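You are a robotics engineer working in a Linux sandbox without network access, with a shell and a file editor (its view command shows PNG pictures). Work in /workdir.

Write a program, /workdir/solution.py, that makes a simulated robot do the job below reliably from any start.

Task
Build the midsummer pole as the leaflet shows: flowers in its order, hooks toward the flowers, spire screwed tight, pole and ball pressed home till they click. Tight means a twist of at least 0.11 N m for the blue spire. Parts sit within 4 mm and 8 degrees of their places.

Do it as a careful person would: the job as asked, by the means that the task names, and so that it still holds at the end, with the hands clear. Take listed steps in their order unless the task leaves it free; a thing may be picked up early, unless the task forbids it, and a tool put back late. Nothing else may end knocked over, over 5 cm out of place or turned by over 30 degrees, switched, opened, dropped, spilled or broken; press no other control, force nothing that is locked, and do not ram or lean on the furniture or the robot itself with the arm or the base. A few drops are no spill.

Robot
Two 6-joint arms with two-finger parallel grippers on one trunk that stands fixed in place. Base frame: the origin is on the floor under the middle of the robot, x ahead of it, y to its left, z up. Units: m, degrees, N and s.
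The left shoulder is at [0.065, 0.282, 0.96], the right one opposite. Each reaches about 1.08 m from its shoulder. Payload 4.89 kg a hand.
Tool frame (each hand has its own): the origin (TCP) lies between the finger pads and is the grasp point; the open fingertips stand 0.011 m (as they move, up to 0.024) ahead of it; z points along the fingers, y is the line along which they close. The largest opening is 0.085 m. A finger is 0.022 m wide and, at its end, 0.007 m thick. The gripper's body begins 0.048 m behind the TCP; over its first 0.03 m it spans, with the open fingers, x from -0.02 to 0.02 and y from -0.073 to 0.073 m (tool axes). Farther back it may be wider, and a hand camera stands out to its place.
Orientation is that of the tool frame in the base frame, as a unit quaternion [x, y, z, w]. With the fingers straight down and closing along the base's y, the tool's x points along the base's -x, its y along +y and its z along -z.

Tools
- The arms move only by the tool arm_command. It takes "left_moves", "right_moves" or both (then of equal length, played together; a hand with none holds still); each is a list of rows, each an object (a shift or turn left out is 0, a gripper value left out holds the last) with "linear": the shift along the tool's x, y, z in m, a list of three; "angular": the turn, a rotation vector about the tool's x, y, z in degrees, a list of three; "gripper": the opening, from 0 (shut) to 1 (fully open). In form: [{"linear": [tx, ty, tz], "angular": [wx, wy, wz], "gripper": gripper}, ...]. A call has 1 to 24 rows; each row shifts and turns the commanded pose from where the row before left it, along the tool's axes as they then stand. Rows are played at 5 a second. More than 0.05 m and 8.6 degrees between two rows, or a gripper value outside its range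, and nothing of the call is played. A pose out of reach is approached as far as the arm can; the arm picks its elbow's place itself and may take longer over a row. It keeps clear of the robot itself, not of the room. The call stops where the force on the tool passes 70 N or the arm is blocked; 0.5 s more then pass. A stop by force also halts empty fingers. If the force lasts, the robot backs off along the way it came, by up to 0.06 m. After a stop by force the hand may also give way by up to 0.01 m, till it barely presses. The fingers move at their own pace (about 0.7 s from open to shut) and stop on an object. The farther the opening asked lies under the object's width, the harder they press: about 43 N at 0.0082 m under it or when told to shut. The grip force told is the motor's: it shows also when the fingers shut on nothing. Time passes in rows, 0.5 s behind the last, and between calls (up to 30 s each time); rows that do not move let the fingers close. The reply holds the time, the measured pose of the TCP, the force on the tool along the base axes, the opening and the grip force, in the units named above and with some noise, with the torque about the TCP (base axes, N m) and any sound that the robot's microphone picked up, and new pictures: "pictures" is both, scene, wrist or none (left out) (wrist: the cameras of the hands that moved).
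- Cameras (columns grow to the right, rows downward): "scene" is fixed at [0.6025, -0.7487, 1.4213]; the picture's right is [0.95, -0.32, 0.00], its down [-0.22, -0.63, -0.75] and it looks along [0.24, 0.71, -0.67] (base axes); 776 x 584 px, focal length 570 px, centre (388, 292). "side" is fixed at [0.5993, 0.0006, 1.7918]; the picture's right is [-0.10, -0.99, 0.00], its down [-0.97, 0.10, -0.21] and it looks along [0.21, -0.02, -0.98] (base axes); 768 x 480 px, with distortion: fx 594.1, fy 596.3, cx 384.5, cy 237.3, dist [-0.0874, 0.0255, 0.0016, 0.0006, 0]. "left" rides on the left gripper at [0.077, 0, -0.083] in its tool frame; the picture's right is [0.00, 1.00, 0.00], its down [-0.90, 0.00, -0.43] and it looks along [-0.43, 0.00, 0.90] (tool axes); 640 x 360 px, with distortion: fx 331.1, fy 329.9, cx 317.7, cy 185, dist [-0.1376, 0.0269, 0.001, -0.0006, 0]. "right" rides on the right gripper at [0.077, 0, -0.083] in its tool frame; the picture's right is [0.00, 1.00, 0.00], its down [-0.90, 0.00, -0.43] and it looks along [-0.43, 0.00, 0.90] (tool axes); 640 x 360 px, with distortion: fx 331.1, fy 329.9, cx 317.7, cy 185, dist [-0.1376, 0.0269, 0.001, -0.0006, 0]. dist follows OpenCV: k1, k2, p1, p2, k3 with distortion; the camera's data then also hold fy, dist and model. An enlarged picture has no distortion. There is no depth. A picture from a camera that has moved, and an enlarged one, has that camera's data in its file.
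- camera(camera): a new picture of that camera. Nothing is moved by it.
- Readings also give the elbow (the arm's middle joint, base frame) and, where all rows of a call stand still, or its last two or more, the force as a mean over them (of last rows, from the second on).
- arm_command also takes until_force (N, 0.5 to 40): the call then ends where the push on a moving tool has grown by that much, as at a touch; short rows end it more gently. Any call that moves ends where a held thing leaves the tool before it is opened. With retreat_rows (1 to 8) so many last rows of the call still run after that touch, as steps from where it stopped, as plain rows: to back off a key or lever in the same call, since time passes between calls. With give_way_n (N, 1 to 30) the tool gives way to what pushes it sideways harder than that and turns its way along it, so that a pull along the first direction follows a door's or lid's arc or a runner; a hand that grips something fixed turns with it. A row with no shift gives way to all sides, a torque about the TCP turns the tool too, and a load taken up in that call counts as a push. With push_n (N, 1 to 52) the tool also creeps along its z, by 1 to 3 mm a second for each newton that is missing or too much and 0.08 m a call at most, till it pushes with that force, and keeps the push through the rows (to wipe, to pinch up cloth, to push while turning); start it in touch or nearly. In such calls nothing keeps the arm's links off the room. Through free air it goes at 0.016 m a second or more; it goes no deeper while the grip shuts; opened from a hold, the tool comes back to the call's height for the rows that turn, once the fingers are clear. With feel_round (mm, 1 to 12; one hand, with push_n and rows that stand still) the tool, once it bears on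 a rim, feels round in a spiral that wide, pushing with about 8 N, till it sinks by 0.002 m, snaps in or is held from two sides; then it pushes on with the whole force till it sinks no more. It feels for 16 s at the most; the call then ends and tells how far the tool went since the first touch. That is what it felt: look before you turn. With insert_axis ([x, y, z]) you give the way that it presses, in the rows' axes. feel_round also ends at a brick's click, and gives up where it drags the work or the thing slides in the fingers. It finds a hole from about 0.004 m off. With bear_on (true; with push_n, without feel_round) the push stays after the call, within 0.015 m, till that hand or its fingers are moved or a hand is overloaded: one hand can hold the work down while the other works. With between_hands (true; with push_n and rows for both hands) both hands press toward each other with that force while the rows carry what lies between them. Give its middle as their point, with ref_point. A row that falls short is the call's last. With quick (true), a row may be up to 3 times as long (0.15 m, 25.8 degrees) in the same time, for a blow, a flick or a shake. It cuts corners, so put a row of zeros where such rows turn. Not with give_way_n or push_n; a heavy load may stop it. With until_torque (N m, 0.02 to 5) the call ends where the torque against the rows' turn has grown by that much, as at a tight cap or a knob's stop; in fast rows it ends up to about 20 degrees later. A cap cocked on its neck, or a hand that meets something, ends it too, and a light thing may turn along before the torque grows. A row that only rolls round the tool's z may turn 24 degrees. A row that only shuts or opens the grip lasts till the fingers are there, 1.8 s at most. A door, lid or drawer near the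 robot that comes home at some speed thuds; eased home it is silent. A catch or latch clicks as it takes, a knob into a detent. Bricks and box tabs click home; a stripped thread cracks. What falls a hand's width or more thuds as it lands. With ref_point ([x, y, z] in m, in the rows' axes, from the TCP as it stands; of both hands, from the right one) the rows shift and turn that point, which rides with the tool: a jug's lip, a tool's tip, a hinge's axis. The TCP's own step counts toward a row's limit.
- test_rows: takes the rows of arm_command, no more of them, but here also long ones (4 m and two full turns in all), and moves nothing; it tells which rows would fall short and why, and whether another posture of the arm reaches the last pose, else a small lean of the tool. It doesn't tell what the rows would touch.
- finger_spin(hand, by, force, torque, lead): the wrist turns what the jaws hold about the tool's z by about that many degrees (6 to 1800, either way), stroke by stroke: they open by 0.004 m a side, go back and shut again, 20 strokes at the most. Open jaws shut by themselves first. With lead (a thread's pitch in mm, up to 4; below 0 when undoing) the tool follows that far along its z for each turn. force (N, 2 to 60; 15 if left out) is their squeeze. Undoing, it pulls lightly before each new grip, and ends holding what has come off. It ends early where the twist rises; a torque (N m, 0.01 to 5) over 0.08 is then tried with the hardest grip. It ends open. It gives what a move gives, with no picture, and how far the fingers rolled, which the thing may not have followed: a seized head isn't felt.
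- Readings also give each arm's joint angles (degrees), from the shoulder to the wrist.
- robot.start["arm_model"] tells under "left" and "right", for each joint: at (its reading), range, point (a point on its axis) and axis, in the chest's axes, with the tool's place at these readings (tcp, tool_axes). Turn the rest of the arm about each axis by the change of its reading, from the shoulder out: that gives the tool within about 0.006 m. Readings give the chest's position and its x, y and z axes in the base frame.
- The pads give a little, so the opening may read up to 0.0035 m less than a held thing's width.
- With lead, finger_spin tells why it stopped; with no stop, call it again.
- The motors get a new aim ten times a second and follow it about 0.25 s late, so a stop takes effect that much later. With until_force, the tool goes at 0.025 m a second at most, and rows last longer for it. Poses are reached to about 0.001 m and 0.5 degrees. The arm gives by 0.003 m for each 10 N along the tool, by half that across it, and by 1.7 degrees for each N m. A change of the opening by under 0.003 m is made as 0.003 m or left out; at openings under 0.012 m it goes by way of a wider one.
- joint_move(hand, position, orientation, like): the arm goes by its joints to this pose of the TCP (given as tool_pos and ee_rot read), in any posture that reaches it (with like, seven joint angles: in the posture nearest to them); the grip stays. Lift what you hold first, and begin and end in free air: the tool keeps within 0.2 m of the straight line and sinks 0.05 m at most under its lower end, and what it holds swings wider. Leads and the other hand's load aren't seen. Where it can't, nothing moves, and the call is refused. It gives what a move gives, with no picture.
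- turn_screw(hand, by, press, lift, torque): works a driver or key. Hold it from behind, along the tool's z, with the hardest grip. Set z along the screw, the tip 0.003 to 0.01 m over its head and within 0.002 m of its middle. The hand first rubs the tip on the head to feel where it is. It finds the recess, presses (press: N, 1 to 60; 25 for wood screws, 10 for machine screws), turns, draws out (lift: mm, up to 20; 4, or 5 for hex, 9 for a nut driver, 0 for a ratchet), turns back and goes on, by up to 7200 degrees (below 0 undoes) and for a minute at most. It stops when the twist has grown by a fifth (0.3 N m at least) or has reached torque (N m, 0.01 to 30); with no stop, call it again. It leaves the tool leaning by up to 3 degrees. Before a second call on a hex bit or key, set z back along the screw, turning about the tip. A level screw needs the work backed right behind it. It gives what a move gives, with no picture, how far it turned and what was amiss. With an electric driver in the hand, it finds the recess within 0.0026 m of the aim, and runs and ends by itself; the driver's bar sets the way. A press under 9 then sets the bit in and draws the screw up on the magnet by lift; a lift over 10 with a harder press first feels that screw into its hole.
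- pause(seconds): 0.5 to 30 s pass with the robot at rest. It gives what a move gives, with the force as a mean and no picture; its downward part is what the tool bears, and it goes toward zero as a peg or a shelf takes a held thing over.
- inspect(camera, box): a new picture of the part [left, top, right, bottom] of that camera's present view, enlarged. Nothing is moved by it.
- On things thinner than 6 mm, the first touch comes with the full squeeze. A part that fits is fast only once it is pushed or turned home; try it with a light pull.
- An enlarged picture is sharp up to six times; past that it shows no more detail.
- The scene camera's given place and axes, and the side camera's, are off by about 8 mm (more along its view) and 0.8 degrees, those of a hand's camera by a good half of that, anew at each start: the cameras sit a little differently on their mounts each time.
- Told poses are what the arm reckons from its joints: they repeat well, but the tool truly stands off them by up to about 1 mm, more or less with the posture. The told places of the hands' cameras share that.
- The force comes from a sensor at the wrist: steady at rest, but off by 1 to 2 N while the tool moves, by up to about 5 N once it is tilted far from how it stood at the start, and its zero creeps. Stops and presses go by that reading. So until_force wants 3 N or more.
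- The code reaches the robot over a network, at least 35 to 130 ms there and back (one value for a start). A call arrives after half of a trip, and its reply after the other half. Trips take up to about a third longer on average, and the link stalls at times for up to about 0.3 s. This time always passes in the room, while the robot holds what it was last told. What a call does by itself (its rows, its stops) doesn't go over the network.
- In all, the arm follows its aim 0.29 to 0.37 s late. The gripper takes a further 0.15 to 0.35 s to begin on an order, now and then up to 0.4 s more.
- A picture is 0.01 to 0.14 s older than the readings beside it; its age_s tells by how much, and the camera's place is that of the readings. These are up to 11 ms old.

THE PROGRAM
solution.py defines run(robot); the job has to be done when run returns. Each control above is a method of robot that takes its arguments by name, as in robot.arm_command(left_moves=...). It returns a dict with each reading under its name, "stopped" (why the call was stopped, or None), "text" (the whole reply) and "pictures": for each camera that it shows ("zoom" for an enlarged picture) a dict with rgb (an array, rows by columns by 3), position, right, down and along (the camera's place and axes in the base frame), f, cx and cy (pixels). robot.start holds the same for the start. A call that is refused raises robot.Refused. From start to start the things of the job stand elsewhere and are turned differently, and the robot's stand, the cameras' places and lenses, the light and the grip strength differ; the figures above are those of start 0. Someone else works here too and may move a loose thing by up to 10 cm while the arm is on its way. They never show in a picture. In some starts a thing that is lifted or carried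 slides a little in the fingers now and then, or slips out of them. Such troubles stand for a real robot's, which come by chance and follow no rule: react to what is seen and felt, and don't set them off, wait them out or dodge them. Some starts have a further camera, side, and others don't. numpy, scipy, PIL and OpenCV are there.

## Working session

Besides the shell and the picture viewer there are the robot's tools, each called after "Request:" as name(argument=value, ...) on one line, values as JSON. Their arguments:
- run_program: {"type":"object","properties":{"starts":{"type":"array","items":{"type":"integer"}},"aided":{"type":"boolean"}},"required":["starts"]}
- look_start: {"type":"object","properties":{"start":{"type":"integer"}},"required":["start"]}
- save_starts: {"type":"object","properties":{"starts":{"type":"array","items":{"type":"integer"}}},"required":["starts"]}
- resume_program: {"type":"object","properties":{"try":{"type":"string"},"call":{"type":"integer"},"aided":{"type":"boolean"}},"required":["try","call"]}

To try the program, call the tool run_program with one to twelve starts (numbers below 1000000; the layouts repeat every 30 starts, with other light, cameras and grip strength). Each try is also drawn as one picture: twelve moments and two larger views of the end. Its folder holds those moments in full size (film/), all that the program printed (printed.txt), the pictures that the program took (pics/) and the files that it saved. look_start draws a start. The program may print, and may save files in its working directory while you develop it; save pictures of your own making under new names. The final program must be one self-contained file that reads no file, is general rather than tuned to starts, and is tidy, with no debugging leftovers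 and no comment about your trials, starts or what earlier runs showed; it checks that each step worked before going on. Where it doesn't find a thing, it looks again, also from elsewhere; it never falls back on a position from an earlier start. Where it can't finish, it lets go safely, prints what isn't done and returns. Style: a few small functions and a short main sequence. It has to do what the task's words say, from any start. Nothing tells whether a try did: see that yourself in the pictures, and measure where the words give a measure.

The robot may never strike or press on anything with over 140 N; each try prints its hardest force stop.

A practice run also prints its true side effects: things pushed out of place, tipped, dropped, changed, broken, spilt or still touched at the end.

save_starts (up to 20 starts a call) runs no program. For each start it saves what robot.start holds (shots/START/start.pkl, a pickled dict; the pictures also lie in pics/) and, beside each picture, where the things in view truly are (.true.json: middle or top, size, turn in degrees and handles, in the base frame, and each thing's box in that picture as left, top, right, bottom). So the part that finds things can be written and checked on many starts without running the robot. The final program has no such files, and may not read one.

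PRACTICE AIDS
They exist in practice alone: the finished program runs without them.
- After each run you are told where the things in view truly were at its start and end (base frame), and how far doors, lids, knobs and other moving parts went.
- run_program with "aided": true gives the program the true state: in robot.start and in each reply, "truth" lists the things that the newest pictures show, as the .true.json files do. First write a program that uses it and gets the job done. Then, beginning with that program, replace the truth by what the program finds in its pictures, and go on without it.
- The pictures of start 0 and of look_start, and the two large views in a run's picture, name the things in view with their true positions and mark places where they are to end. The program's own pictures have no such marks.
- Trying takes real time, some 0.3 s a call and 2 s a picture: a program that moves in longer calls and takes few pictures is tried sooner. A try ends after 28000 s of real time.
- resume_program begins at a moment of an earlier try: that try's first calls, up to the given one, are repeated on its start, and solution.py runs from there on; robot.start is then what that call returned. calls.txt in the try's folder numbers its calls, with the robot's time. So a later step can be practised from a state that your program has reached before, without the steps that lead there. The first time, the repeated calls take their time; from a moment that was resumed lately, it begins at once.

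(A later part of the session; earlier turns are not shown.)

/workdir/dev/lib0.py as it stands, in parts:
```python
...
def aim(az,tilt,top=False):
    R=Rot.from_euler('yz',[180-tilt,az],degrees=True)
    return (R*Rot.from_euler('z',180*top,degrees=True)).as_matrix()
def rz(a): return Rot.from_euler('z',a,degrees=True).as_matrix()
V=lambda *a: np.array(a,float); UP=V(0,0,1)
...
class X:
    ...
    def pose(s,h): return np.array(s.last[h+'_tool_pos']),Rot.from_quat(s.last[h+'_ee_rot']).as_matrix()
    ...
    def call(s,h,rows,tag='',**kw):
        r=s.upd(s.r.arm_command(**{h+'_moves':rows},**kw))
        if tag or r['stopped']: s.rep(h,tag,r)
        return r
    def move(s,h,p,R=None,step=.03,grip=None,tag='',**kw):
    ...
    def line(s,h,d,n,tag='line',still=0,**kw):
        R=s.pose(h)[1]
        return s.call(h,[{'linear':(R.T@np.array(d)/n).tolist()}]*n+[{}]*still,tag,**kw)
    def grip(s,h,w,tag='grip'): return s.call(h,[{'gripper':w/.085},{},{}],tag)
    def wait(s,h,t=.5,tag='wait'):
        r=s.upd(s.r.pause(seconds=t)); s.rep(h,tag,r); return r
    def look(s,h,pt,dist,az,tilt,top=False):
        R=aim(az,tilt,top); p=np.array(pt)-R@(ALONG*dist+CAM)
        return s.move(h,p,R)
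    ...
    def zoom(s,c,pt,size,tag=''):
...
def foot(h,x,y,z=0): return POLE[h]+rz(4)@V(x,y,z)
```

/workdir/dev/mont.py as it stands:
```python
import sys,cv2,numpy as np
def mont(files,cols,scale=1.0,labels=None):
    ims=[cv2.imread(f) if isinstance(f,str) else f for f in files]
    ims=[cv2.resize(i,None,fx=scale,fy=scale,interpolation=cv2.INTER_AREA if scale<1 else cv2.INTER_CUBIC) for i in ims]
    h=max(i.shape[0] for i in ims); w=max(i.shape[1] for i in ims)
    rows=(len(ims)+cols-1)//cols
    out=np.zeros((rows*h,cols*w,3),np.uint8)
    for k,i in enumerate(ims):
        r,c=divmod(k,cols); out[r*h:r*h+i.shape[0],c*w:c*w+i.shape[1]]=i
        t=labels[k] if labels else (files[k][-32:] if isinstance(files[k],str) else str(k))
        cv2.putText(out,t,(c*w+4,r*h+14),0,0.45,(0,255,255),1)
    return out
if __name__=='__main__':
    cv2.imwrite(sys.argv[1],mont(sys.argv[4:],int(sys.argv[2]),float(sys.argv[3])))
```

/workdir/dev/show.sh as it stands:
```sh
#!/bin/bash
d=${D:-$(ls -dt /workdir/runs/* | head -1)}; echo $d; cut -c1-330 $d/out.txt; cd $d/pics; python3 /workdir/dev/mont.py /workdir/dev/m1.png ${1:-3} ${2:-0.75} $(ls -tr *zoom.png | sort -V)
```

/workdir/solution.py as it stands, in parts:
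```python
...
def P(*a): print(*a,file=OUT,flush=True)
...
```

```bash
cd /workdir; dev/show.sh
```

```text
/workdir/runs/009_start0
line t=42.4 p=[911.6 -50.2 965. ] F=[0.1, -1.6, 0.9] T=[0.17, 0.23, 0.14] o=0.0099 g=43.1 el=63.8 j7=9.5
down t=45.5 p=[911.7 -50.2 938.4] F=[-0.4, -1.8, 2.3] T=[0.22, 0.14, 0.18] o=0.0099 g=42.3 el=64.8 j7=9.5 stopped in row 13 (right hand): the force on the tool changed by as much as was asked
press10 t=47.4 p=[911.7 -50.2 938.3] F=[0.2, -1.6, 2.6] T=[0.24, 0.16, 0.16] o=0.0099 g=42.5 el=64.8 j7=9.5 stopped in row 6 (right hand): the force on the tool changed by as much as was asked
press16 t=49.6 p=[911.5 -50.8 937.3] F=[-0.2, -1.6, 2.2] T=[0.31, -0.04, 0.14] o=0.0099 g=42.9 el=65.2 j7=9.5 heard: snap stopped in row 9 (right hand): the force on the tool changed by as much as was asked
press24 t=52.5 p=[911.8 -50.8 937.3] F=[-1.0, -1.4, 3.9] T=[0.35, 0.0, 0.16] o=0.0099 g=42.2 el=65.2 j7=9.4 stopped in row 12 (right hand): the force on the tool changed by as much as was asked
press32 t=55.9 p=[911.5 -50.9 936.9] F=[-0.2, -1.5, 4.2] T=[0.21, -0.13, 0.17] o=0.0099 g=42.5 el=65.4 j7=9.5 stopped in row 15 (right hand): the force on the tool changed by as much as was asked
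grip t=57.7 p=[911.5 -50.9 935.9] F=[0.0, -2.0, 1.6] T=[0.22, 0.21, 0.17] o=0.0397 g=0.1 el=65.0 j7=9.4
at err [-0.34  0.23 -0.22] 0.49 t=73.6 p=[ 734.2 -381.8  763.9] F=[0.0, 0.4, 0.3] T=[-0.02, 0.03, -0.02] o=0.0397 g=0.0 el=90.4 j7=61.1
grip t=75.5 p=[ 734.2 -382.   764.9] F=[-1.1, -0.2, 2.8] T=[0.06, -0.02, -0.04] o=0.022 g=42.9 el=90.4 j7=61.0
lift t=77.0 p=[ 734.2 -381.9  794. ] F=[0.2, 0.6, -1.1] T=[0.02, 0.04, -0.04] o=0.022 g=42.9 el=90.2 j7=61.1
wait t=78.1 p=[ 734.2 -382.   793.9] F=[0.0, 0.7, -1.2] T=[0.03, 0.02, -0.05] o=0.022 g=42.9 el=90.2 j7=61.1
high err [-1.1   0.73 -1.02] 0.48 t=84.1 p=[ 920.8  -96.3 1031.1] F=[-0.1, 0.4, -1.0] T=[0.03, -0.01, -0.04] o=0.022 g=42.7 el=7.7 j7=86.0
over err [0.7  0.03 0.18] 0.28 t=85.5 p=[ 922.6  -97.  1022.3] F=[-0.2, 0.8, -0.6] T=[-0.03, 0.0, -0.02] o=0.022 g=42.9 el=9.2 j7=85.7
down t=93.6 p=[922.1 -97.5 933. ] F=[0.1, 1.7, 1.5] T=[0.07, 0.03, 0.02] o=0.022 g=43.0 el=28.5 j7=85.5 stopped in row 24 (right hand): the force on the tool changed by as much as was asked
```

View /workdir/dev/m1.png

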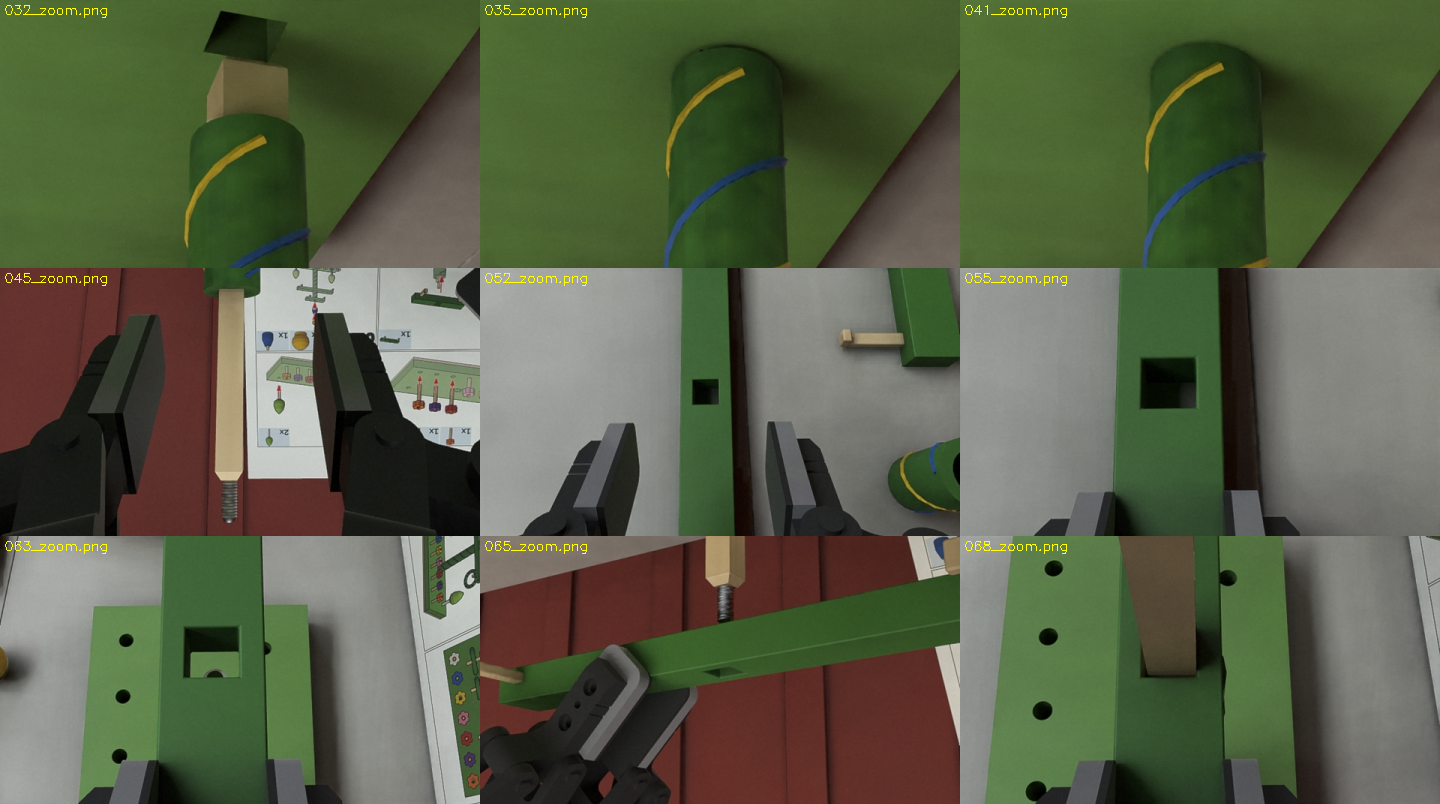

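```bash
cd /workdir
tail -2 runs/009_start0/calls.txt
cat dev/lib0.py - > solution.py <<'EOF'
def run(robot):
    x=X(robot); h='right'
    x.grip(h,.034); p,R=x.pose(h); x.move(h,p-R[:,2]*.06); x.move(h,[.8,-.3,1.0])
    # short bar first lies in wait; sleeve
    x.move(h,[.78,-.35,.95],aim(-90,0)); x.move(h,[.78,-.35,.95],aim(10,20))
    src=V(.8253,-.3765,.775); R=aim(25,35); T=src-R[:,2]*.012
    x.move(h,T+UP*.08,R,grip=.042); x.move(h,T,R,tag='at'); x.grip(h,.01); x.move(h,T+UP*.26)
    dst=foot(h,0,0,.9937-.764+.035+.002); T=dst-R[:,2]*.012
    x.move(h,T+UP*.01,R); x.move(h,T,R,tag='over'); x.zoom(h,dst-UP*.03,.14); x.zoom('left',dst-UP*.03,.14)
    r=x.line(h,-UP*.08,20,'down',until_force=4)
    if x.pose(h)[0][2]>T[2]-.06:
        x.call(h,[{}]*3,'feel',push_n=6,feel_round=4,insert_axis=(x.pose(h)[1].T@-UP).tolist())
    x.grip(h,.04); x.move(h,x.pose(h)[0]-R[:,2]*.08)
    x.move(h,[.8,-.3,.95],aim(0,0)); x.move(h,[.8,-.3,.92],aim(-90,0))
    c=V(.842,-.270,.747); Rb=rz(-2); R=aim(90-2,50,True); g=V(0,-.015,0)
    T=c+Rb@g-R[:,2]*.0224+UP*(.011*.766-.007+.001)
    x.move(h,T+UP*.05,R,grip=.036); x.move(h,T,R,tag='at'); x.grip(h,.005); x.zoom(h,c,.1)
    x.move(h,T+UP*.27)
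    off=Rb.T@(T-c); R=aim(94,50,True); dst=foot(h,0,0,.9937-.764+.007+.003); T=dst+rz(4)@off
    x.move(h,T+UP*.005,R,tag='high');  x.move(h,T,R,tag='over'); x.zoom(h,dst,.1); x.zoom('left',dst,.14)
    r=x.line(h,-UP*.04,20,'down',until_force=4)
    x.grip(h,.034); p,R=x.pose(h); x.move(h,p-R[:,2]*.06); x.move(h,[.8,-.3,1.0])
    x.move(h,[.75,-.25,.95],aim(-90,0)); x.move(h,[.72,-.1,.92],aim(10,20))
    src=V(.7106,-.029,.74); R=aim(25,33); 
    def spire_T(src,R): return src+V(*R[:2,2],0)/np.linalg.norm(R[:2,2])*-.002+UP*.002-R@V(.011,0,.0224)
    T=spire_T(src,R)
    x.move(h,T+UP*.06,R,grip=.046); x.zoom(h,src,.12); x.move(h,T,R,tag='at'); x.grip(h,.01); x.zoom(h,src+UP*.015,.1);x.move(h,T+UP*.27)
    dst=foot(h,0,0,.9937-.764+.003); R=aim(65,33); T=spire_T(dst,R)
    x.move(h,T+UP*.005,R);  x.move(h,T,R,tag='over'); x.zoom(h,dst,.1); x.zoom('left',dst,.14)
    r=x.line(h,-UP*.02,20,'down',until_force=3);  x.zoom(h,dst,.1)
EOF
```

```text
51 93.6 s arm_command
52 93.6 s inspect
```

Request:
resume_program(try="009_start0", call=52)

```text
start 0: the program ran to its end; ended at 189 s after 46 calls; force stops 0; side effects: mp spire is still touched; picture: runs/010_start0/film.png
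truly, at the start (base frame, m): pole foot middle [0.899, -0.052, 0.752], turned -86.0 degrees; long crossbar middle [0.721, -0.335, 0.747], turned -91.0 degrees; large wreath middle [0.704, 0.333, 0.771], turned -87.0 degrees; large wreath middle [0.708, 0.261, 0.771], turned -87.0 degrees; short crossbar middle [0.827, -0.269, 0.747], turned -92.0 degrees; small wreath middle [0.711, 0.189, 0.766], turned -87.0 degrees; small wreath middle [0.715, 0.117, 0.766], turned -87.0 degrees; pole sleeve middle [0.826, -0.376, 0.763], turned -108.0 degrees; white flower middle [0.82, 0.182, 0.775], turned -100.0 degrees; blue flower middle [0.892, 0.257, 0.775], turned -100.0 degrees; yellow flower middle [0.849, 0.353, 0.775], turned -100.0 degrees; pink flower middle [0.882, 0.2, 0.775], turned -100.0 degrees; red flower middle [0.83, 0.239, 0.775], turned -100.0 degrees; purple flower middle [0.84, 0.296, 0.775], turned -100.0 degrees; orange flower middle [0.902, 0.315, 0.775], turned -100.0 degrees; little birch middle [0.927, -0.262, 0.796], turned -86.0 degrees
truly, at the end (base frame, m): pole foot middle [0.902, -0.053, 0.752], turned -84.0 degrees; long crossbar middle [0.906, -0.053, 0.915], turned -85.0 degrees; large wreath middle [0.704, 0.333, 0.771], turned -87.0 degrees; large wreath middle [0.708, 0.261, 0.771], turned -87.0 degrees; short crossbar middle [0.906, -0.053, 0.929], turned -86.0 degrees; small wreath middle [0.711, 0.189, 0.766], turned -87.0 degrees; small wreath middle [0.715, 0.117, 0.766], turned -87.0 degrees; pole sleeve middle [0.743, -0.322, 0.763], turned -95.0 degrees; white flower middle [0.82, 0.182, 0.775], turned -100.0 degrees; blue flower middle [0.892, 0.257, 0.775], turned -100.0 degrees; yellow flower middle [0.849, 0.353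, 0.775], turned -100.0 degrees; pink flower middle [0.882, 0.2, 0.775], turned -100.0 degrees; red flower middle [0.83, 0.239, 0.775], turned -100.0 degrees; purple flower middle [0.84, 0.296, 0.775], turned -100.0 degrees; orange flower middle [0.902, 0.315, 0.775], turned -100.0 degrees; little birch middle [0.952, -0.154, 0.796], turned -84.0 degrees
```

```bash
cd /workdir; dev/show.sh
```

```text
/workdir/runs/010_start0
grip t=95.3 p=[921.7 -98.5 932.9] F=[0.0, 1.1, -0.6] T=[-0.02, 0.02, -0.01] o=0.0335 g=0.0 el=28.8 j7=85.5
at err [0.74 0.01 0.07] 0.24 t=109.7 p=[ 819.8 -379.4  784.9] F=[-0.1, -1.0, 1.1] T=[0.1, 0.13, 0.07] o=0.0415 g=0.0 el=98.7 j7=-33.5
grip t=111.6 p=[ 819.7 -379.3  784.9] F=[-0.4, -0.9, 1.1] T=[0.08, 0.1, 0.05] o=0.0093 g=0.1 el=98.7 j7=-33.5
over err [ 0.14  0.01 -0.03] 0.39 t=118.9 p=[ 912.6  -54.2 1040.5] F=[-0.3, -1.1, 1.4] T=[0.11, 0.11, 0.07] o=0.0093 g=0.0 el=53.5 j7=-9.5
down t=122.0 p=[ 911.7  -53.8 1003.4] F=[-1.8, -0.4, 1.5] T=[0.11, 0.1, 0.03] o=0.0096 g=0.3 el=56.7 j7=-9.5 stopped in row 12 (right hand): the force on the tool changed by as much as was asked
feel t=136.1 p=[912.7 -55.5 995.9] F=[-2.5, 0.3, 1.4] T=[0.12, 0.07, -0.07] o=0.0115 g=18.7 el=57.6 j7=-6.8 the right tool went since the first touch: [0.0004, -0.0016, -0.0074] stopped in row 3 (right hand): it sank and bears again, or is held from two sides
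grip t=137.8 p=[913.9 -55.8 995.9] F=[-0.6, -1.3, 0.8] T=[0.15, 0.05, 0.06] o=0.0397 g=0.2 el=57.4 j7=-6.9
at err [-0.18  0.04 -0.12] 0.21 t=150.7 p=[ 840.7 -302.1  763.7] F=[-0.5, 0.7, 0.2] T=[-0.05, -0.02, -0.08] o=0.0357 g=0.1 el=69.9 j7=70.3
grip t=152.6 p=[ 840.9 -302.2  764.1] F=[0.5, 0.7, 1.3] T=[0.02, -0.04, -0.05] o=0.022 g=43.0 el=69.9 j7=70.3
high err [ 0.76 -0.22  0.48] 0.39 t=157.9 p=[ 921.7  -83.6 1026. ] F=[-0.3, 0.4, -0.9] T=[0.06, -0.01, -0.06] o=0.022 g=42.8 el=16.1 j7=85.7
over err [-0.24 -0.32 -0.42] 0.30 t=159.2 p=[ 920.7  -83.7 1020.1] F=[0.1, 0.8, -0.7] T=[0.02, 0.03, -0.01] o=0.022 g=42.9 el=17.3 j7=85.9
down t=162.1 p=[ 920.7  -83.6 1004.2] F=[0.5, 1.0, 0.4] T=[0.02, 0.05, 0.03] o=0.022 g=42.8 el=21.6 j7=85.8 stopped in row 11 (right hand): the force on the tool changed by as much as was asked
grip t=163.8 p=[ 920.7  -83.6 1004.2] F=[0.6, 1.0, -0.3] T=[0.0, 0.07, 0.05] o=0.0335 g=0.1 el=21.6 j7=85.8
at err [ 0.51 -0.1   0.02] 0.25 t=178.6 p=[706.6 -31.2 766.8] F=[0.1, -1.5, 1.2] T=[0.15, 0.15, 0.11] o=0.0456 g=0.0 el=99.8 j7=-4.4
grip t=180.3 p=[706.6 -31.2 766.8] F=[0.1, -1.5, 1.6] T=[0.15, 0.18, 0.11] o=0.0273 g=42.7 el=99.8 j7=-4.5
over err [0.7  0.31 0.52] 0.56 t=186.9 p=[ 917.3  -55.5 1024. ] F=[0.2, -0.4, 0.1] T=[0.07, 0.07, 0.02] o=0.0273 g=42.6 el=39.3 j7=-52.9
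down t=189.1 p=[ 917.4  -55.7 1021.1] F=[0.5, 0.1, 1.5] T=[-0.01, 0.09, 0.02] o=0.0273 g=42.5 el=39.7 j7=-52.9 stopped in row 7 (right hand): the force on the tool changed by as much as was asked
```

View /workdir/dev/m1.png

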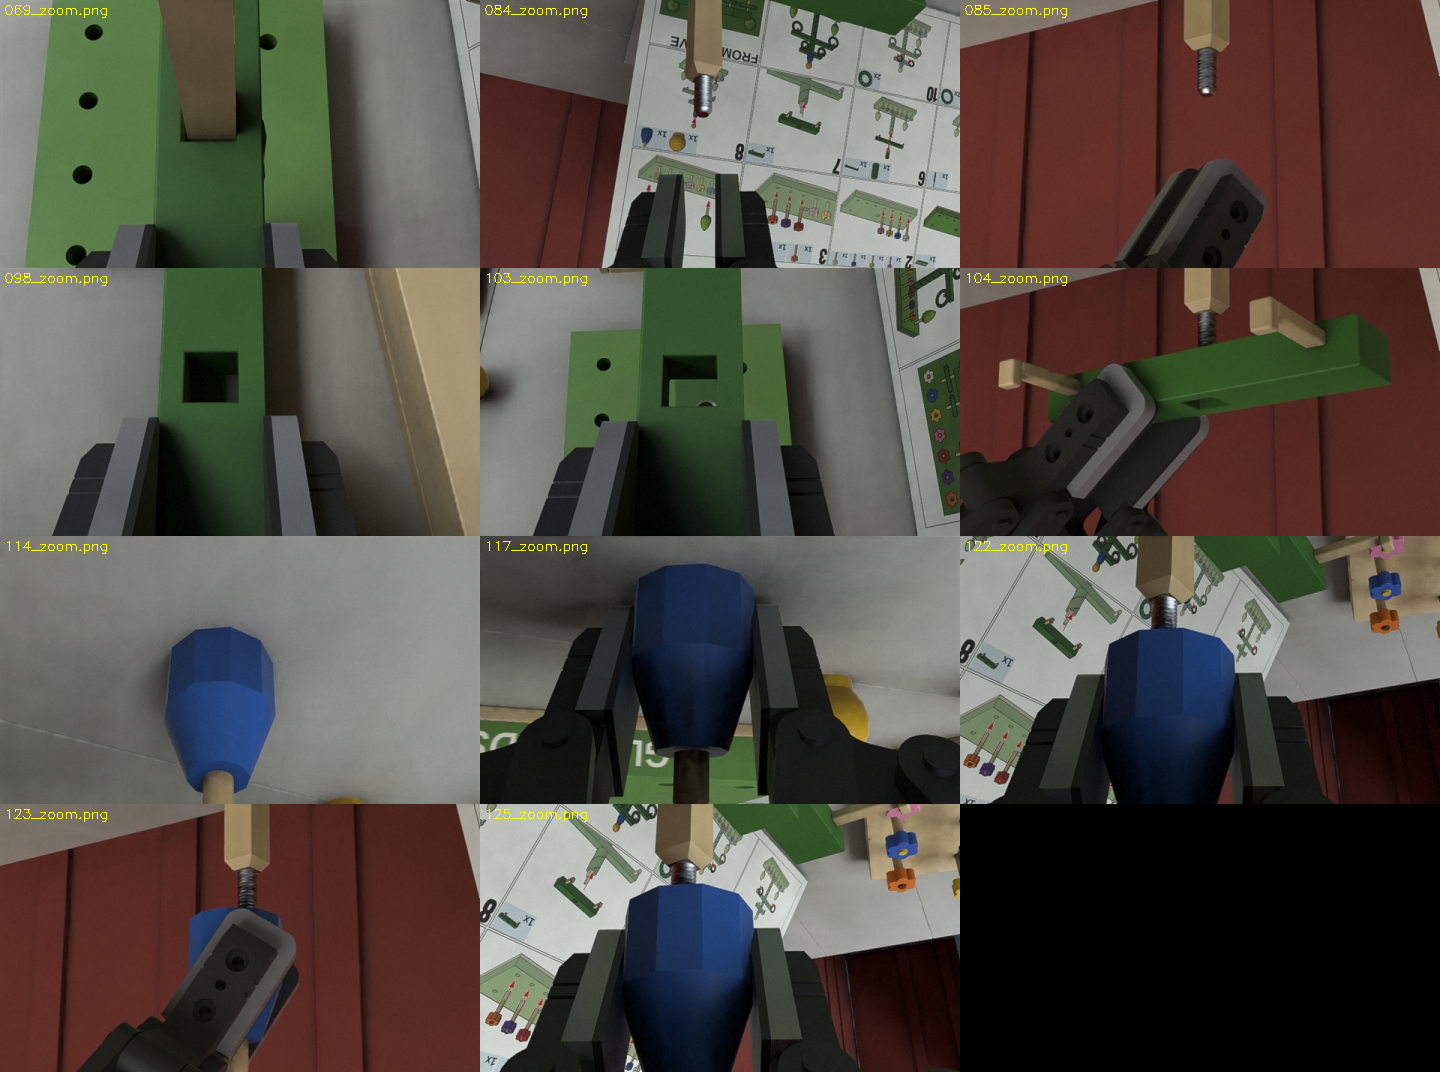

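```bash
cd /workdir
python3 - <<'EOF'
s=open('/workdir/solution.py').read()
a=s.index("    src=V(.8253"); b=s.index("    dst=foot(h,0,0,.9937-.764+.035")
s=s[:a]+"""    def where(tag):
        t=[t for t in robot.camera(camera='side')['truth'] if 'sleeve' in t['name']]; P(tag,x.pose(h)[0]*1000,t and t[0]['centre']); return t and V(*t[0]['centre'])
    where('a')
    src=V(.8253,-.3765,.775); R=aim(25,35); T=src-R[:,2]*.012
    for z in (.15,.12,.09,.06,.04,.02,0):
        x.move(h,T+UP*z,R,grip=.042); c=where(z)
        if len(c) and np.linalg.norm(c[:2]-src[:2])>.01: break
    x.move(h,T+UP*.08); src=V(c[0]-.0003,c[1]-.0005,.775); T=src-R[:,2]*.012
    x.move(h,T+UP*.08,R,grip=.042); x.move(h,T,R,tag='at'); x.grip(h,.01); assert x.last['right_opening']>.02; x.move(h,T+UP*.26)
"""+s[b:]
s+="""    x.call(h,[{}]*3,'feel',push_n=5,feel_round=3,insert_axis=(x.pose(h)[1].T@-UP).tolist()); x.zoom(h,dst,.1); x.zoom('left',dst,.14)
"""
open('/workdir/solution.py','w').write(s)
EOF
```

```text
(no output)
```

Request:
resume_program(try="009_start0", call=52, aided=true)

```text
start 0: the program ran to its end; ended at 207 s after 59 calls; force stops 2, the hardest at 70 N; side effects: mp spire is still touched; picture: runs/011_start0/film.png
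truly, at the start (base frame, m): pole foot middle [0.899, -0.052, 0.752], turned -86.0 degrees; long crossbar middle [0.721, -0.335, 0.747], turned -91.0 degrees; large wreath middle [0.704, 0.333, 0.771], turned -87.0 degrees; large wreath middle [0.708, 0.261, 0.771], turned -87.0 degrees; short crossbar middle [0.827, -0.269, 0.747], turned -92.0 degrees; small wreath middle [0.711, 0.189, 0.766], turned -87.0 degrees; small wreath middle [0.715, 0.117, 0.766], turned -87.0 degrees; pole sleeve middle [0.826, -0.376, 0.763], turned -108.0 degrees; white flower middle [0.82, 0.182, 0.775], turned -100.0 degrees; blue flower middle [0.892, 0.257, 0.775], turned -100.0 degrees; yellow flower middle [0.849, 0.353, 0.775], turned -100.0 degrees; pink flower middle [0.882, 0.2, 0.775], turned -100.0 degrees; red flower middle [0.83, 0.239, 0.775], turned -100.0 degrees; purple flower middle [0.84, 0.296, 0.775], turned -100.0 degrees; orange flower middle [0.902, 0.315, 0.775], turned -100.0 degrees; little birch middle [0.927, -0.262, 0.796], turned -86.0 degrees
truly, at the end (base frame, m): pole foot middle [0.899, -0.052, 0.752], turned -86.0 degrees; long crossbar middle [0.904, -0.052, 0.915], turned -86.0 degrees; large wreath middle [0.704, 0.333, 0.771], turned -87.0 degrees; large wreath middle [0.708, 0.261, 0.771], turned -87.0 degrees; short crossbar middle [0.904, -0.052, 0.975], turned -86.0 degrees; small wreath middle [0.711, 0.189, 0.766], turned -87.0 degrees; small wreath middle [0.715, 0.117, 0.766], turned -87.0 degrees; pole sleeve middle [0.918, -0.052, 0.945], turned -87.0 degrees; white flower middle [0.82, 0.182, 0.775], turned -100.0 degrees; blue flower middle [0.892, 0.257, 0.775], turned -100.0 degrees; yellow flower middle [0.849, 0.353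, 0.775], turned -100.0 degrees; pink flower middle [0.882, 0.2, 0.775], turned -100.0 degrees; red flower middle [0.83, 0.239, 0.775], turned -100.0 degrees; purple flower middle [0.84, 0.296, 0.775], turned -100.0 degrees; orange flower middle [0.902, 0.315, 0.775], turned -100.0 degrees; little birch middle [0.946, -0.154, 0.796], turned -86.0 degrees
```

```bash
cd /workdir; dev/show.sh 4 0.6; tail -3 $(ls -dt runs/* | head -1)/calls.txt
```

```text
/workdir/runs/011_start0
grip t=95.3 p=[921.6 -98.5 933. ] F=[0.0, 1.1, -0.6] T=[-0.02, 0.02, -0.01] o=0.0335 g=0.1 el=28.8 j7=85.5
a [ 779.6 -349.7  949.5] [0.826, -0.376, 0.763]
0.15 [ 819.2 -380.   934.9] [0.826, -0.376, 0.763]
0.12 [ 819.1 -379.3  905. ] [0.826, -0.376, 0.763]
0.09 [ 819.4 -379.1  874.7] [0.826, -0.376, 0.763]
0.06 [ 819.3 -379.1  845. ] [0.748, -0.325, 0.763]
at err [-0.66  0.11  0.57] 0.28 t=117.1 p=[ 740.8 -328.3  785.4] F=[-0.2, -1.0, 1.5] T=[0.09, 0.12, 0.06] o=0.0415 g=0.1 el=112.6 j7=-30.2
grip t=119.0 p=[ 740.8 -328.3  785.6] F=[-0.2, -0.7, 2.3] T=[0.11, 0.12, 0.06] o=0.0223 g=42.9 el=112.6 j7=-30.2
over err [-0.06 -0.59  0.27] 0.32 t=126.1 p=[ 912.4  -54.8 1040.8] F=[-0.2, -1.0, 1.5] T=[0.09, 0.14, 0.06] o=0.0223 g=42.9 el=53.6 j7=-9.6
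down t=128.1 p=[ 913.   -54.3 1023.6] F=[0.7, -0.7, 1.6] T=[0.18, 0.07, 0.09] o=0.0223 g=43.1 el=55.4 j7=-9.5 stopped in row 7 (right hand): the force on the tool changed by as much as was asked
feel t=136.2 p=[914.7 -53.5 967.1] F=[0.2, -0.7, 1.7] T=[0.18, 0.05, 0.08] o=0.0223 g=42.7 el=58.3 j7=-9.6 the right tool went since the first touch: [0.0016, 0.0006, -0.0558] stopped in row 3 (right hand): it sank and bears again, or is held from two sides
grip t=137.9 p=[914.7 -53.5 967.1] F=[-0.1, -1.1, 0.7] T=[0.13, 0.08, 0.06] o=0.04 g=0.0 el=58.3 j7=-9.6
at err [ 0.02 -0.36 -0.02] 0.15 t=150.8 p=[ 840.9 -302.5  763.8] F=[-0.3, 0.4, 0.5] T=[-0.04, 0.0, -0.06] o=0.036 g=0.1 el=70.2 j7=70.3
grip t=152.6 p=[ 840.9 -302.6  763.9] F=[0.0, 0.2, 0.4] T=[0.02, 0.02, -0.04] o=0.022 g=42.8 el=70.2 j7=70.3
high err [-0.44  0.18 -0.52] 0.19 t=157.8 p=[ 920.5  -83.2 1025. ] F=[0.3, 0.3, -0.4] T=[0.03, 0.03, 0.01] o=0.022 g=42.3 el=16.3 j7=85.7
over err [ 0.76 -0.42 -0.12] 0.14 t=159.1 p=[ 921.7  -83.8 1020.4] F=[-0.1, 0.7, -0.5] T=[0.0, 0.02, -0.02] o=0.022 g=43.1 el=16.7 j7=85.7
down t=163.3 p=[921.4 -83.6 992. ] F=[0.2, 0.2, 0.7] T=[0.06, 0.02, -0.01] o=0.022 g=42.7 el=23.1 j7=85.7 stopped in row 18 (right hand): the force on the tool changed by as much as was asked
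grip t=165.0 p=[921.4 -83.6 992. ] F=[0.0, 0.4, -0.1] T=[0.02, 0.02, -0.01] o=0.0335 g=0.0 el=21.6 j7=84.9
at err [ 0.41 -0.2  -0.58] 0.18 t=180.0 p=[706.5 -31.3 766.2] F=[0.1, -1.3, 1.3] T=[0.14, 0.14, 0.09] o=0.0456 g=0.1 el=99.8 j7=-4.6
grip t=181.9 p=[706.5 -31.3 766.2] F=[0.4, -1.6, 1.2] T=[0.16, 0.16, 0.11] o=0.0273 g=43.2 el=99.8 j7=-4.6
 t=186.5 p=[ 790.3  -40.3 1032.6] F=[-0.6, -1.3, -0.1] T=[0.16, 0.01, 0.02] o=0.0273 g=42.7 el=77.8 j7=-23.9 stops so far: 1, the hardest at 70 N stopped in row 6 (left hand): the force on the tool passed its limit at 70 N (the readings are from after the stop)
 err [-126.3    15.51    4.12] 23.49 t=186.5 p=[ 790.3  -40.3 1032.6] F=[-0.6, -1.3, -0.1] T=[0.16, 0.01, 0.02] o=0.0273 g=42.7 el=77.8 j7=-23.9 stops so far: 1, the hardest at 70 N stopped in row 6 (left hand): the force on the tool passed its limit at 70 N (the readings are from after the stop)
 t=187.7 p=[ 817.1  -40.  1027.3] F=[-0.3, -1.0, 0.4] T=[0.12, 0.06, 0.04] o=0.0273 g=42.5 el=72.4 j7=-30.5 stops so far: 2, the hardest at 70 N stopped in row 4 (left hand): the force on the tool passed its limit at 70 N (the readings are from after the stop)
over err [-99.5   15.81   3.82] 17.78 t=187.7 p=[ 817.1  -40.  1027.3] F=[-0.3, -1.0, 0.4] T=[0.12, 0.06, 0.04] o=0.0273 g=42.5 el=72.4 j7=-30.5 stops so far: 2, the hardest at 70 N stopped in row 4 (left hand): the force on the tool passed its limit at 70 N (the readings are from after the stop)
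down t=192.5 p=[ 816.6  -40.2 1007.9] F=[0.4, -1.1, 1.1] T=[0.09, 0.15, 0.07] o=0.0273 g=42.7 el=73.7 j7=-30.5 stops so far: 2, the hardest at 70 N
feel t=206.4 p=[815.5 -40.5 927.4] F=[0.3, -0.5, 0.7] T=[0.04, 0.12, 0.04] o=0.0273 g=42.8 el=78.3 j7=-31.3 the right tool went since the first touch: [-0.0011, 0.0001, -0.0628] stops so far: 2, the hardest at 70 N
109 206.4 s arm_command
110 206.5 s inspect
111 206.6 s inspect
```

View /workdir/dev/m1.png

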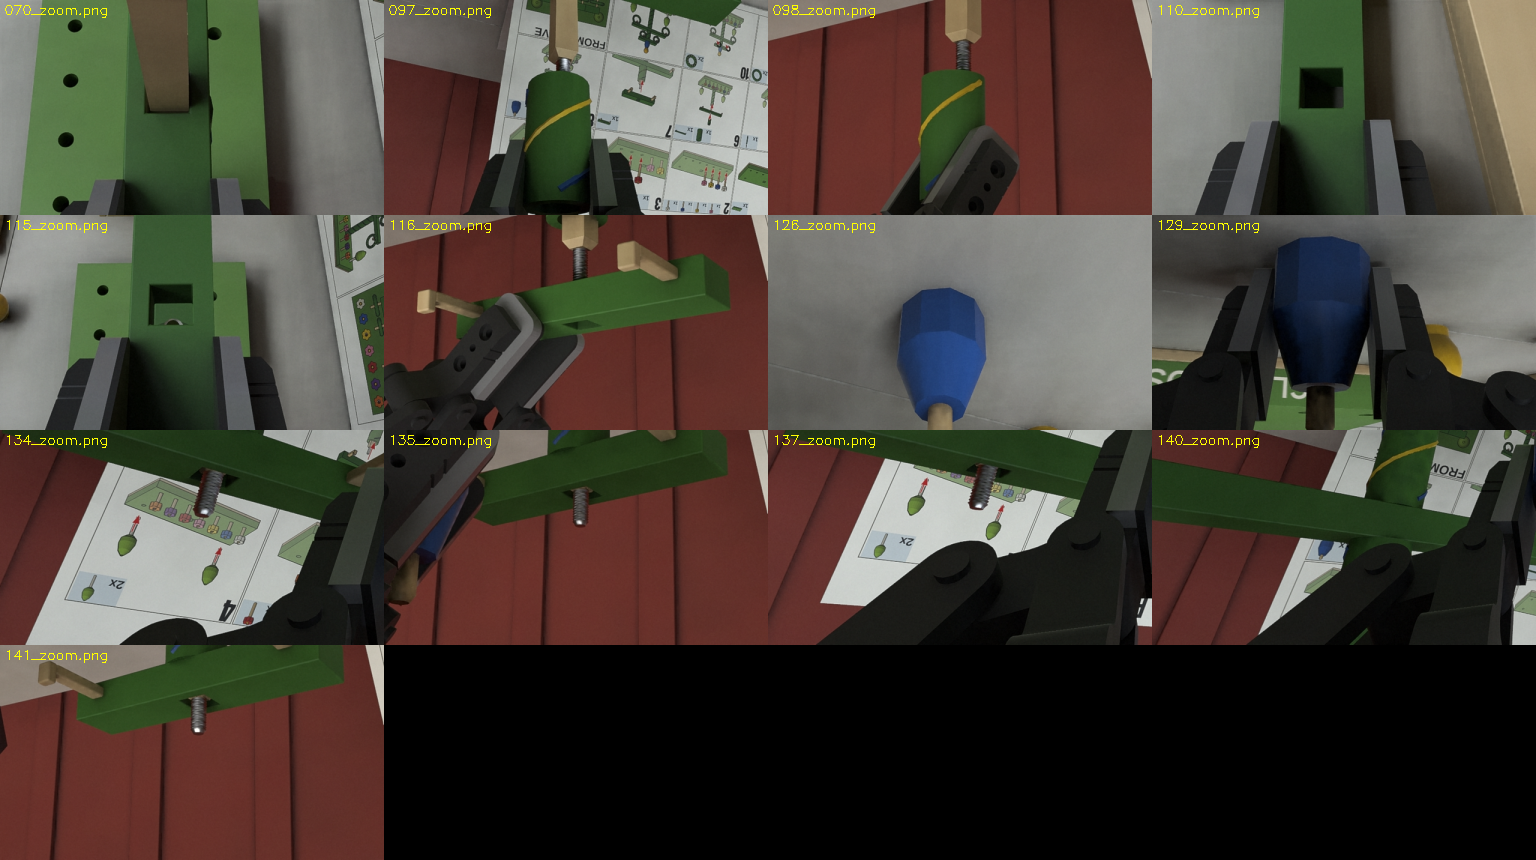

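```bash
cd /workdir
grep -n -E " (181.9|180.0|182.0) s" runs/011_start0/calls.txt
cat dev/lib0.py - > solution.py <<'EOF'
def run(robot):
    x=X(robot); h='right'
    def spire_T(src,R): return src+V(*R[:2,2],0)/np.linalg.norm(R[:2,2])*-.002+UP*.002-R@V(.011,0,.0224)
    dst=foot(h,0,0,.9937-.764+.003)
    x.move('left',[.8,.25,1.05],aim(-70,55)); x.look('left',dst,.33,-75,55)
    x.move(h,x.pose(h)[0]+UP*.27)
    R=aim(65,33); T=spire_T(dst,R)
    x.move(h,T+UP*.005,R);  x.move(h,T,R,tag='over'); x.zoom(h,dst,.1); x.zoom('left',dst,.14)
    r=x.line(h,-UP*.02,20,'down',until_force=3)
    x.call(h,[{}]*3,'feel',push_n=5,feel_round=3,insert_axis=(x.pose(h)[1].T@-UP).tolist()); x.zoom(h,dst,.1); x.zoom('left',dst,.14)
    ref=R.T@(dst-T); ax=R.T@UP
    def turn(deg,n,dz,tag,**kw): return x.call(h,[{'angular':(ax*deg/n).tolist(),'linear':(ax*dz/n).tolist()}]*n,tag,ref_point=ref.tolist(),**kw)
    for k in range(3):
        turn(-90,11,-.0005,f'turn{k}',until_torque=.15); x.wait(h); x.zoom('left',dst,.14)
        x.grip(h,.038); turn(90,11,0,'back'); x.grip(h,.01)
EOF
```

```text
99:99 180.0 s arm_command
100:100 181.9 s arm_command
101:101 182.0 s inspect
```

Request:
resume_program(try="011_start0", call=100)

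```text
start 0: the program ran to its end; ended at 235 s after 29 calls; force stops 0; side effects: mp spire is still touched; picture: runs/012_start0/film.png
truly, at the start (base frame, m): pole foot middle [0.899, -0.052, 0.752], turned -86.0 degrees; long crossbar middle [0.721, -0.335, 0.747], turned -91.0 degrees; large wreath middle [0.704, 0.333, 0.771], turned -87.0 degrees; large wreath middle [0.708, 0.261, 0.771], turned -87.0 degrees; short crossbar middle [0.827, -0.269, 0.747], turned -92.0 degrees; small wreath middle [0.711, 0.189, 0.766], turned -87.0 degrees; small wreath middle [0.715, 0.117, 0.766], turned -87.0 degrees; pole sleeve middle [0.826, -0.376, 0.763], turned -108.0 degrees; white flower middle [0.82, 0.182, 0.775], turned -100.0 degrees; blue flower middle [0.892, 0.257, 0.775], turned -100.0 degrees; yellow flower middle [0.849, 0.353, 0.775], turned -100.0 degrees; pink flower middle [0.882, 0.2, 0.775], turned -100.0 degrees; red flower middle [0.83, 0.239, 0.775], turned -100.0 degrees; purple flower middle [0.84, 0.296, 0.775], turned -100.0 degrees; orange flower middle [0.902, 0.315, 0.775], turned -100.0 degrees; little birch middle [0.927, -0.262, 0.796], turned -86.0 degrees
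truly, at the end (base frame, m): pole foot middle [0.903, -0.051, 0.752], turned -87.0 degrees; long crossbar middle [0.907, -0.051, 0.915], turned -87.0 degrees; large wreath middle [0.704, 0.333, 0.771], turned -87.0 degrees; large wreath middle [0.708, 0.261, 0.771], turned -87.0 degrees; short crossbar middle [0.907, -0.051, 0.975], turned -86.0 degrees; small wreath middle [0.711, 0.189, 0.766], turned -87.0 degrees; small wreath middle [0.715, 0.117, 0.766], turned -87.0 degrees; pole sleeve middle [0.922, -0.051, 0.945], turned -87.0 degrees; white flower middle [0.82, 0.182, 0.775], turned -100.0 degrees; blue flower middle [0.892, 0.257, 0.775], turned -100.0 degrees; yellow flower middle [0.849, 0.353, 0.775], turned -100.0 degrees; pink flower middle [0.882, 0.2, 0.775], turned -100.0 degrees; red flower middle [0.83, 0.239, 0.775], turned -100.0 degrees; purple flower middle [0.84, 0.296, 0.775], turned -100.0 degrees; orange flower middle [0.902, 0.315, 0.775], turned -100.0 degrees; little birch middle [0.948, -0.154, 0.796], turned -87.0 degrees
```

```bash
cd /workdir; dev/show.sh 4 0.6; tail -1 $(ls -dt runs/* | head -1)/calls.txt
```

```text
/workdir/runs/012_start0
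over err [ 0.3   0.11 -0.08] 0.32 t=192.8 p=[ 916.9  -55.7 1023.4] F=[0.0, -0.6, 0.6] T=[0.05, 0.05, 0.02] o=0.0273 g=42.9 el=39.1 j7=-52.6
down t=194.9 p=[ 917.   -55.6 1020.6] F=[0.1, -0.4, 1.7] T=[0.04, 0.04, 0.01] o=0.0273 g=42.4 el=39.4 j7=-52.6 stopped in row 7 (right hand): the force on the tool changed by as much as was asked
feel t=200.6 p=[ 918.5  -53.3 1011.2] F=[0.0, -0.1, 0.9] T=[0.07, -0.03, 0.02] o=0.0273 g=42.9 el=39.9 j7=-52.5 the right tool went since the first touch: [0.0017, 0.0024, -0.0094] stopped in row 3 (right hand): it sank and bears again, or is held from two sides
turn0 t=204.4 p=[ 917.3  -48.2 1011.4] F=[2.6, -4.4, 0.6] T=[0.15, -0.03, 0.07] o=0.0273 g=42.8 el=34.1 j7=41.2
wait t=205.4 p=[ 917.2  -48.7 1011.2] F=[2.4, -4.5, 0.6] T=[0.21, -0.01, 0.07] o=0.0273 g=43.0 el=34.2 j7=41.2
grip t=207.2 p=[ 915.5  -46.9 1011.1] F=[0.1, -1.2, 0.5] T=[0.16, 0.08, 0.08] o=0.0381 g=0.0 el=34.9 j7=40.8
back t=210.1 p=[ 918.6  -52.7 1011.1] F=[0.4, -0.1, 0.3] T=[0.02, 0.08, 0.01] o=0.0381 g=0.1 el=40.1 j7=-52.1
grip t=212.0 p=[ 918.6  -52.8 1011.1] F=[0.1, 0.2, 0.6] T=[0.04, 0.08, 0.02] o=0.0276 g=43.1 el=39.7 j7=-52.7
turn1 t=216.1 p=[ 917.1  -48.3 1011.3] F=[1.9, -2.7, 1.1] T=[0.22, 0.2, 0.07] o=0.0276 g=43.3 el=36.8 j7=38.2 stopped in row 11 (right hand): the torque grew by the amount asked
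wait t=217.1 p=[ 917.2  -48.5 1011.3] F=[2.1, -2.0, 1.5] T=[0.16, 0.24, 0.11] o=0.0276 g=42.1 el=36.7 j7=38.0
grip t=218.9 p=[ 917.1  -48.5 1011.3] F=[0.4, -1.4, 1.0] T=[0.21, 0.14, 0.08] o=0.0375 g=0.0 el=36.7 j7=38.0
back t=221.8 p=[ 919.4  -54.9 1011.5] F=[0.1, -0.3, 0.1] T=[0.06, 0.03, -0.01] o=0.0375 g=0.1 el=38.7 j7=-55.4
grip t=223.9 p=[ 919.2  -54.6 1011.3] F=[-1.3, 0.4, 0.3] T=[0.07, 0.1, 0.03] o=0.0276 g=43.0 el=38.6 j7=-55.4
turn2 t=227.8 p=[ 917.2  -48.8 1011.1] F=[0.0, -2.0, 1.4] T=[0.18, 0.12, 0.08] o=0.0276 g=42.9 el=44.2 j7=24.9 stopped in row 11 (right hand): the torque grew by the amount asked
wait t=228.9 p=[ 917.2  -49.3 1011.1] F=[0.4, 0.0, 1.0] T=[0.11, 0.16, 0.08] o=0.0276 g=42.6 el=44.3 j7=24.5
grip t=230.6 p=[ 917.3  -49.3 1011.3] F=[-0.2, -1.1, 1.0] T=[0.15, 0.08, 0.08] o=0.0381 g=0.0 el=44.3 j7=24.5
back t=233.7 p=[ 921.2  -55.  1011.3] F=[-0.3, 0.1, 0.2] T=[0.01, -0.02, -0.04] o=0.0381 g=0.0 el=24.4 j7=-70.7
grip t=235.4 p=[ 921.5  -55.2 1011.1] F=[1.0, -0.5, 0.2] T=[0.06, -0.01, -0.03] o=0.0276 g=42.6 el=24.2 j7=-70.8
129 235.4 s arm_command
```

View /workdir/dev/m1.png

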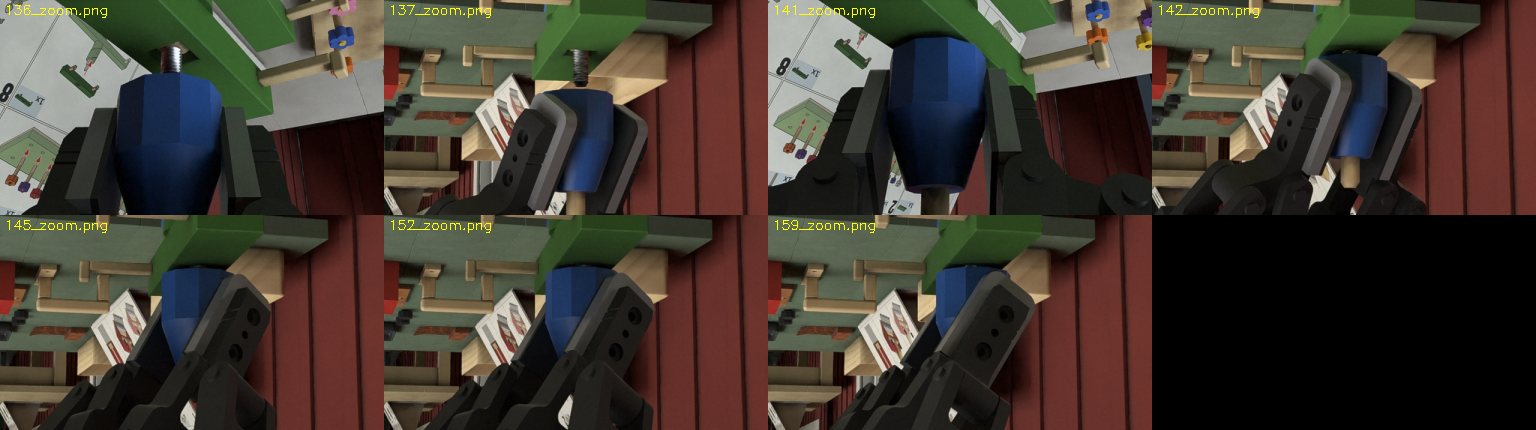

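```bash
cd /workdir
grep -n -E " (200.6) s" runs/012_start0/calls.txt
cat dev/lib0.py - > solution.py <<'EOF'
def run(robot):
    x=X(robot); h='right'
    axis=foot(h,0,0,.22)+V(-.0002,-.0002,0)
    def turn(deg,n,dz,tag,**kw):
        p,R=x.pose(h); ref=R.T@(axis-p); ax=R.T@UP
        return x.call(h,[{'angular':(ax*deg/n).tolist(),'linear':(ax*dz/n).tolist()}]*n+[{}]*3,tag,ref_point=ref.tolist(),**kw)
    x.move('left',[.8,.25,1.05],aim(-70,55)); x.look('left',axis,.33,-85,64)
    for k in range(10):
        x.zoom('left',axis,.06)
        turn(-45,6,-.0002,f'turn{k}a'); r=turn(-45,6,-.0002,f'turn{k}b')
        x.grip(h,.038); turn(90,4,0,'',quick=True); x.grip(h,.01,'')
        if 'crack' in r['text']: break
EOF
```

```text
109:109 200.6 s arm_command
110:110 200.6 s inspect
```

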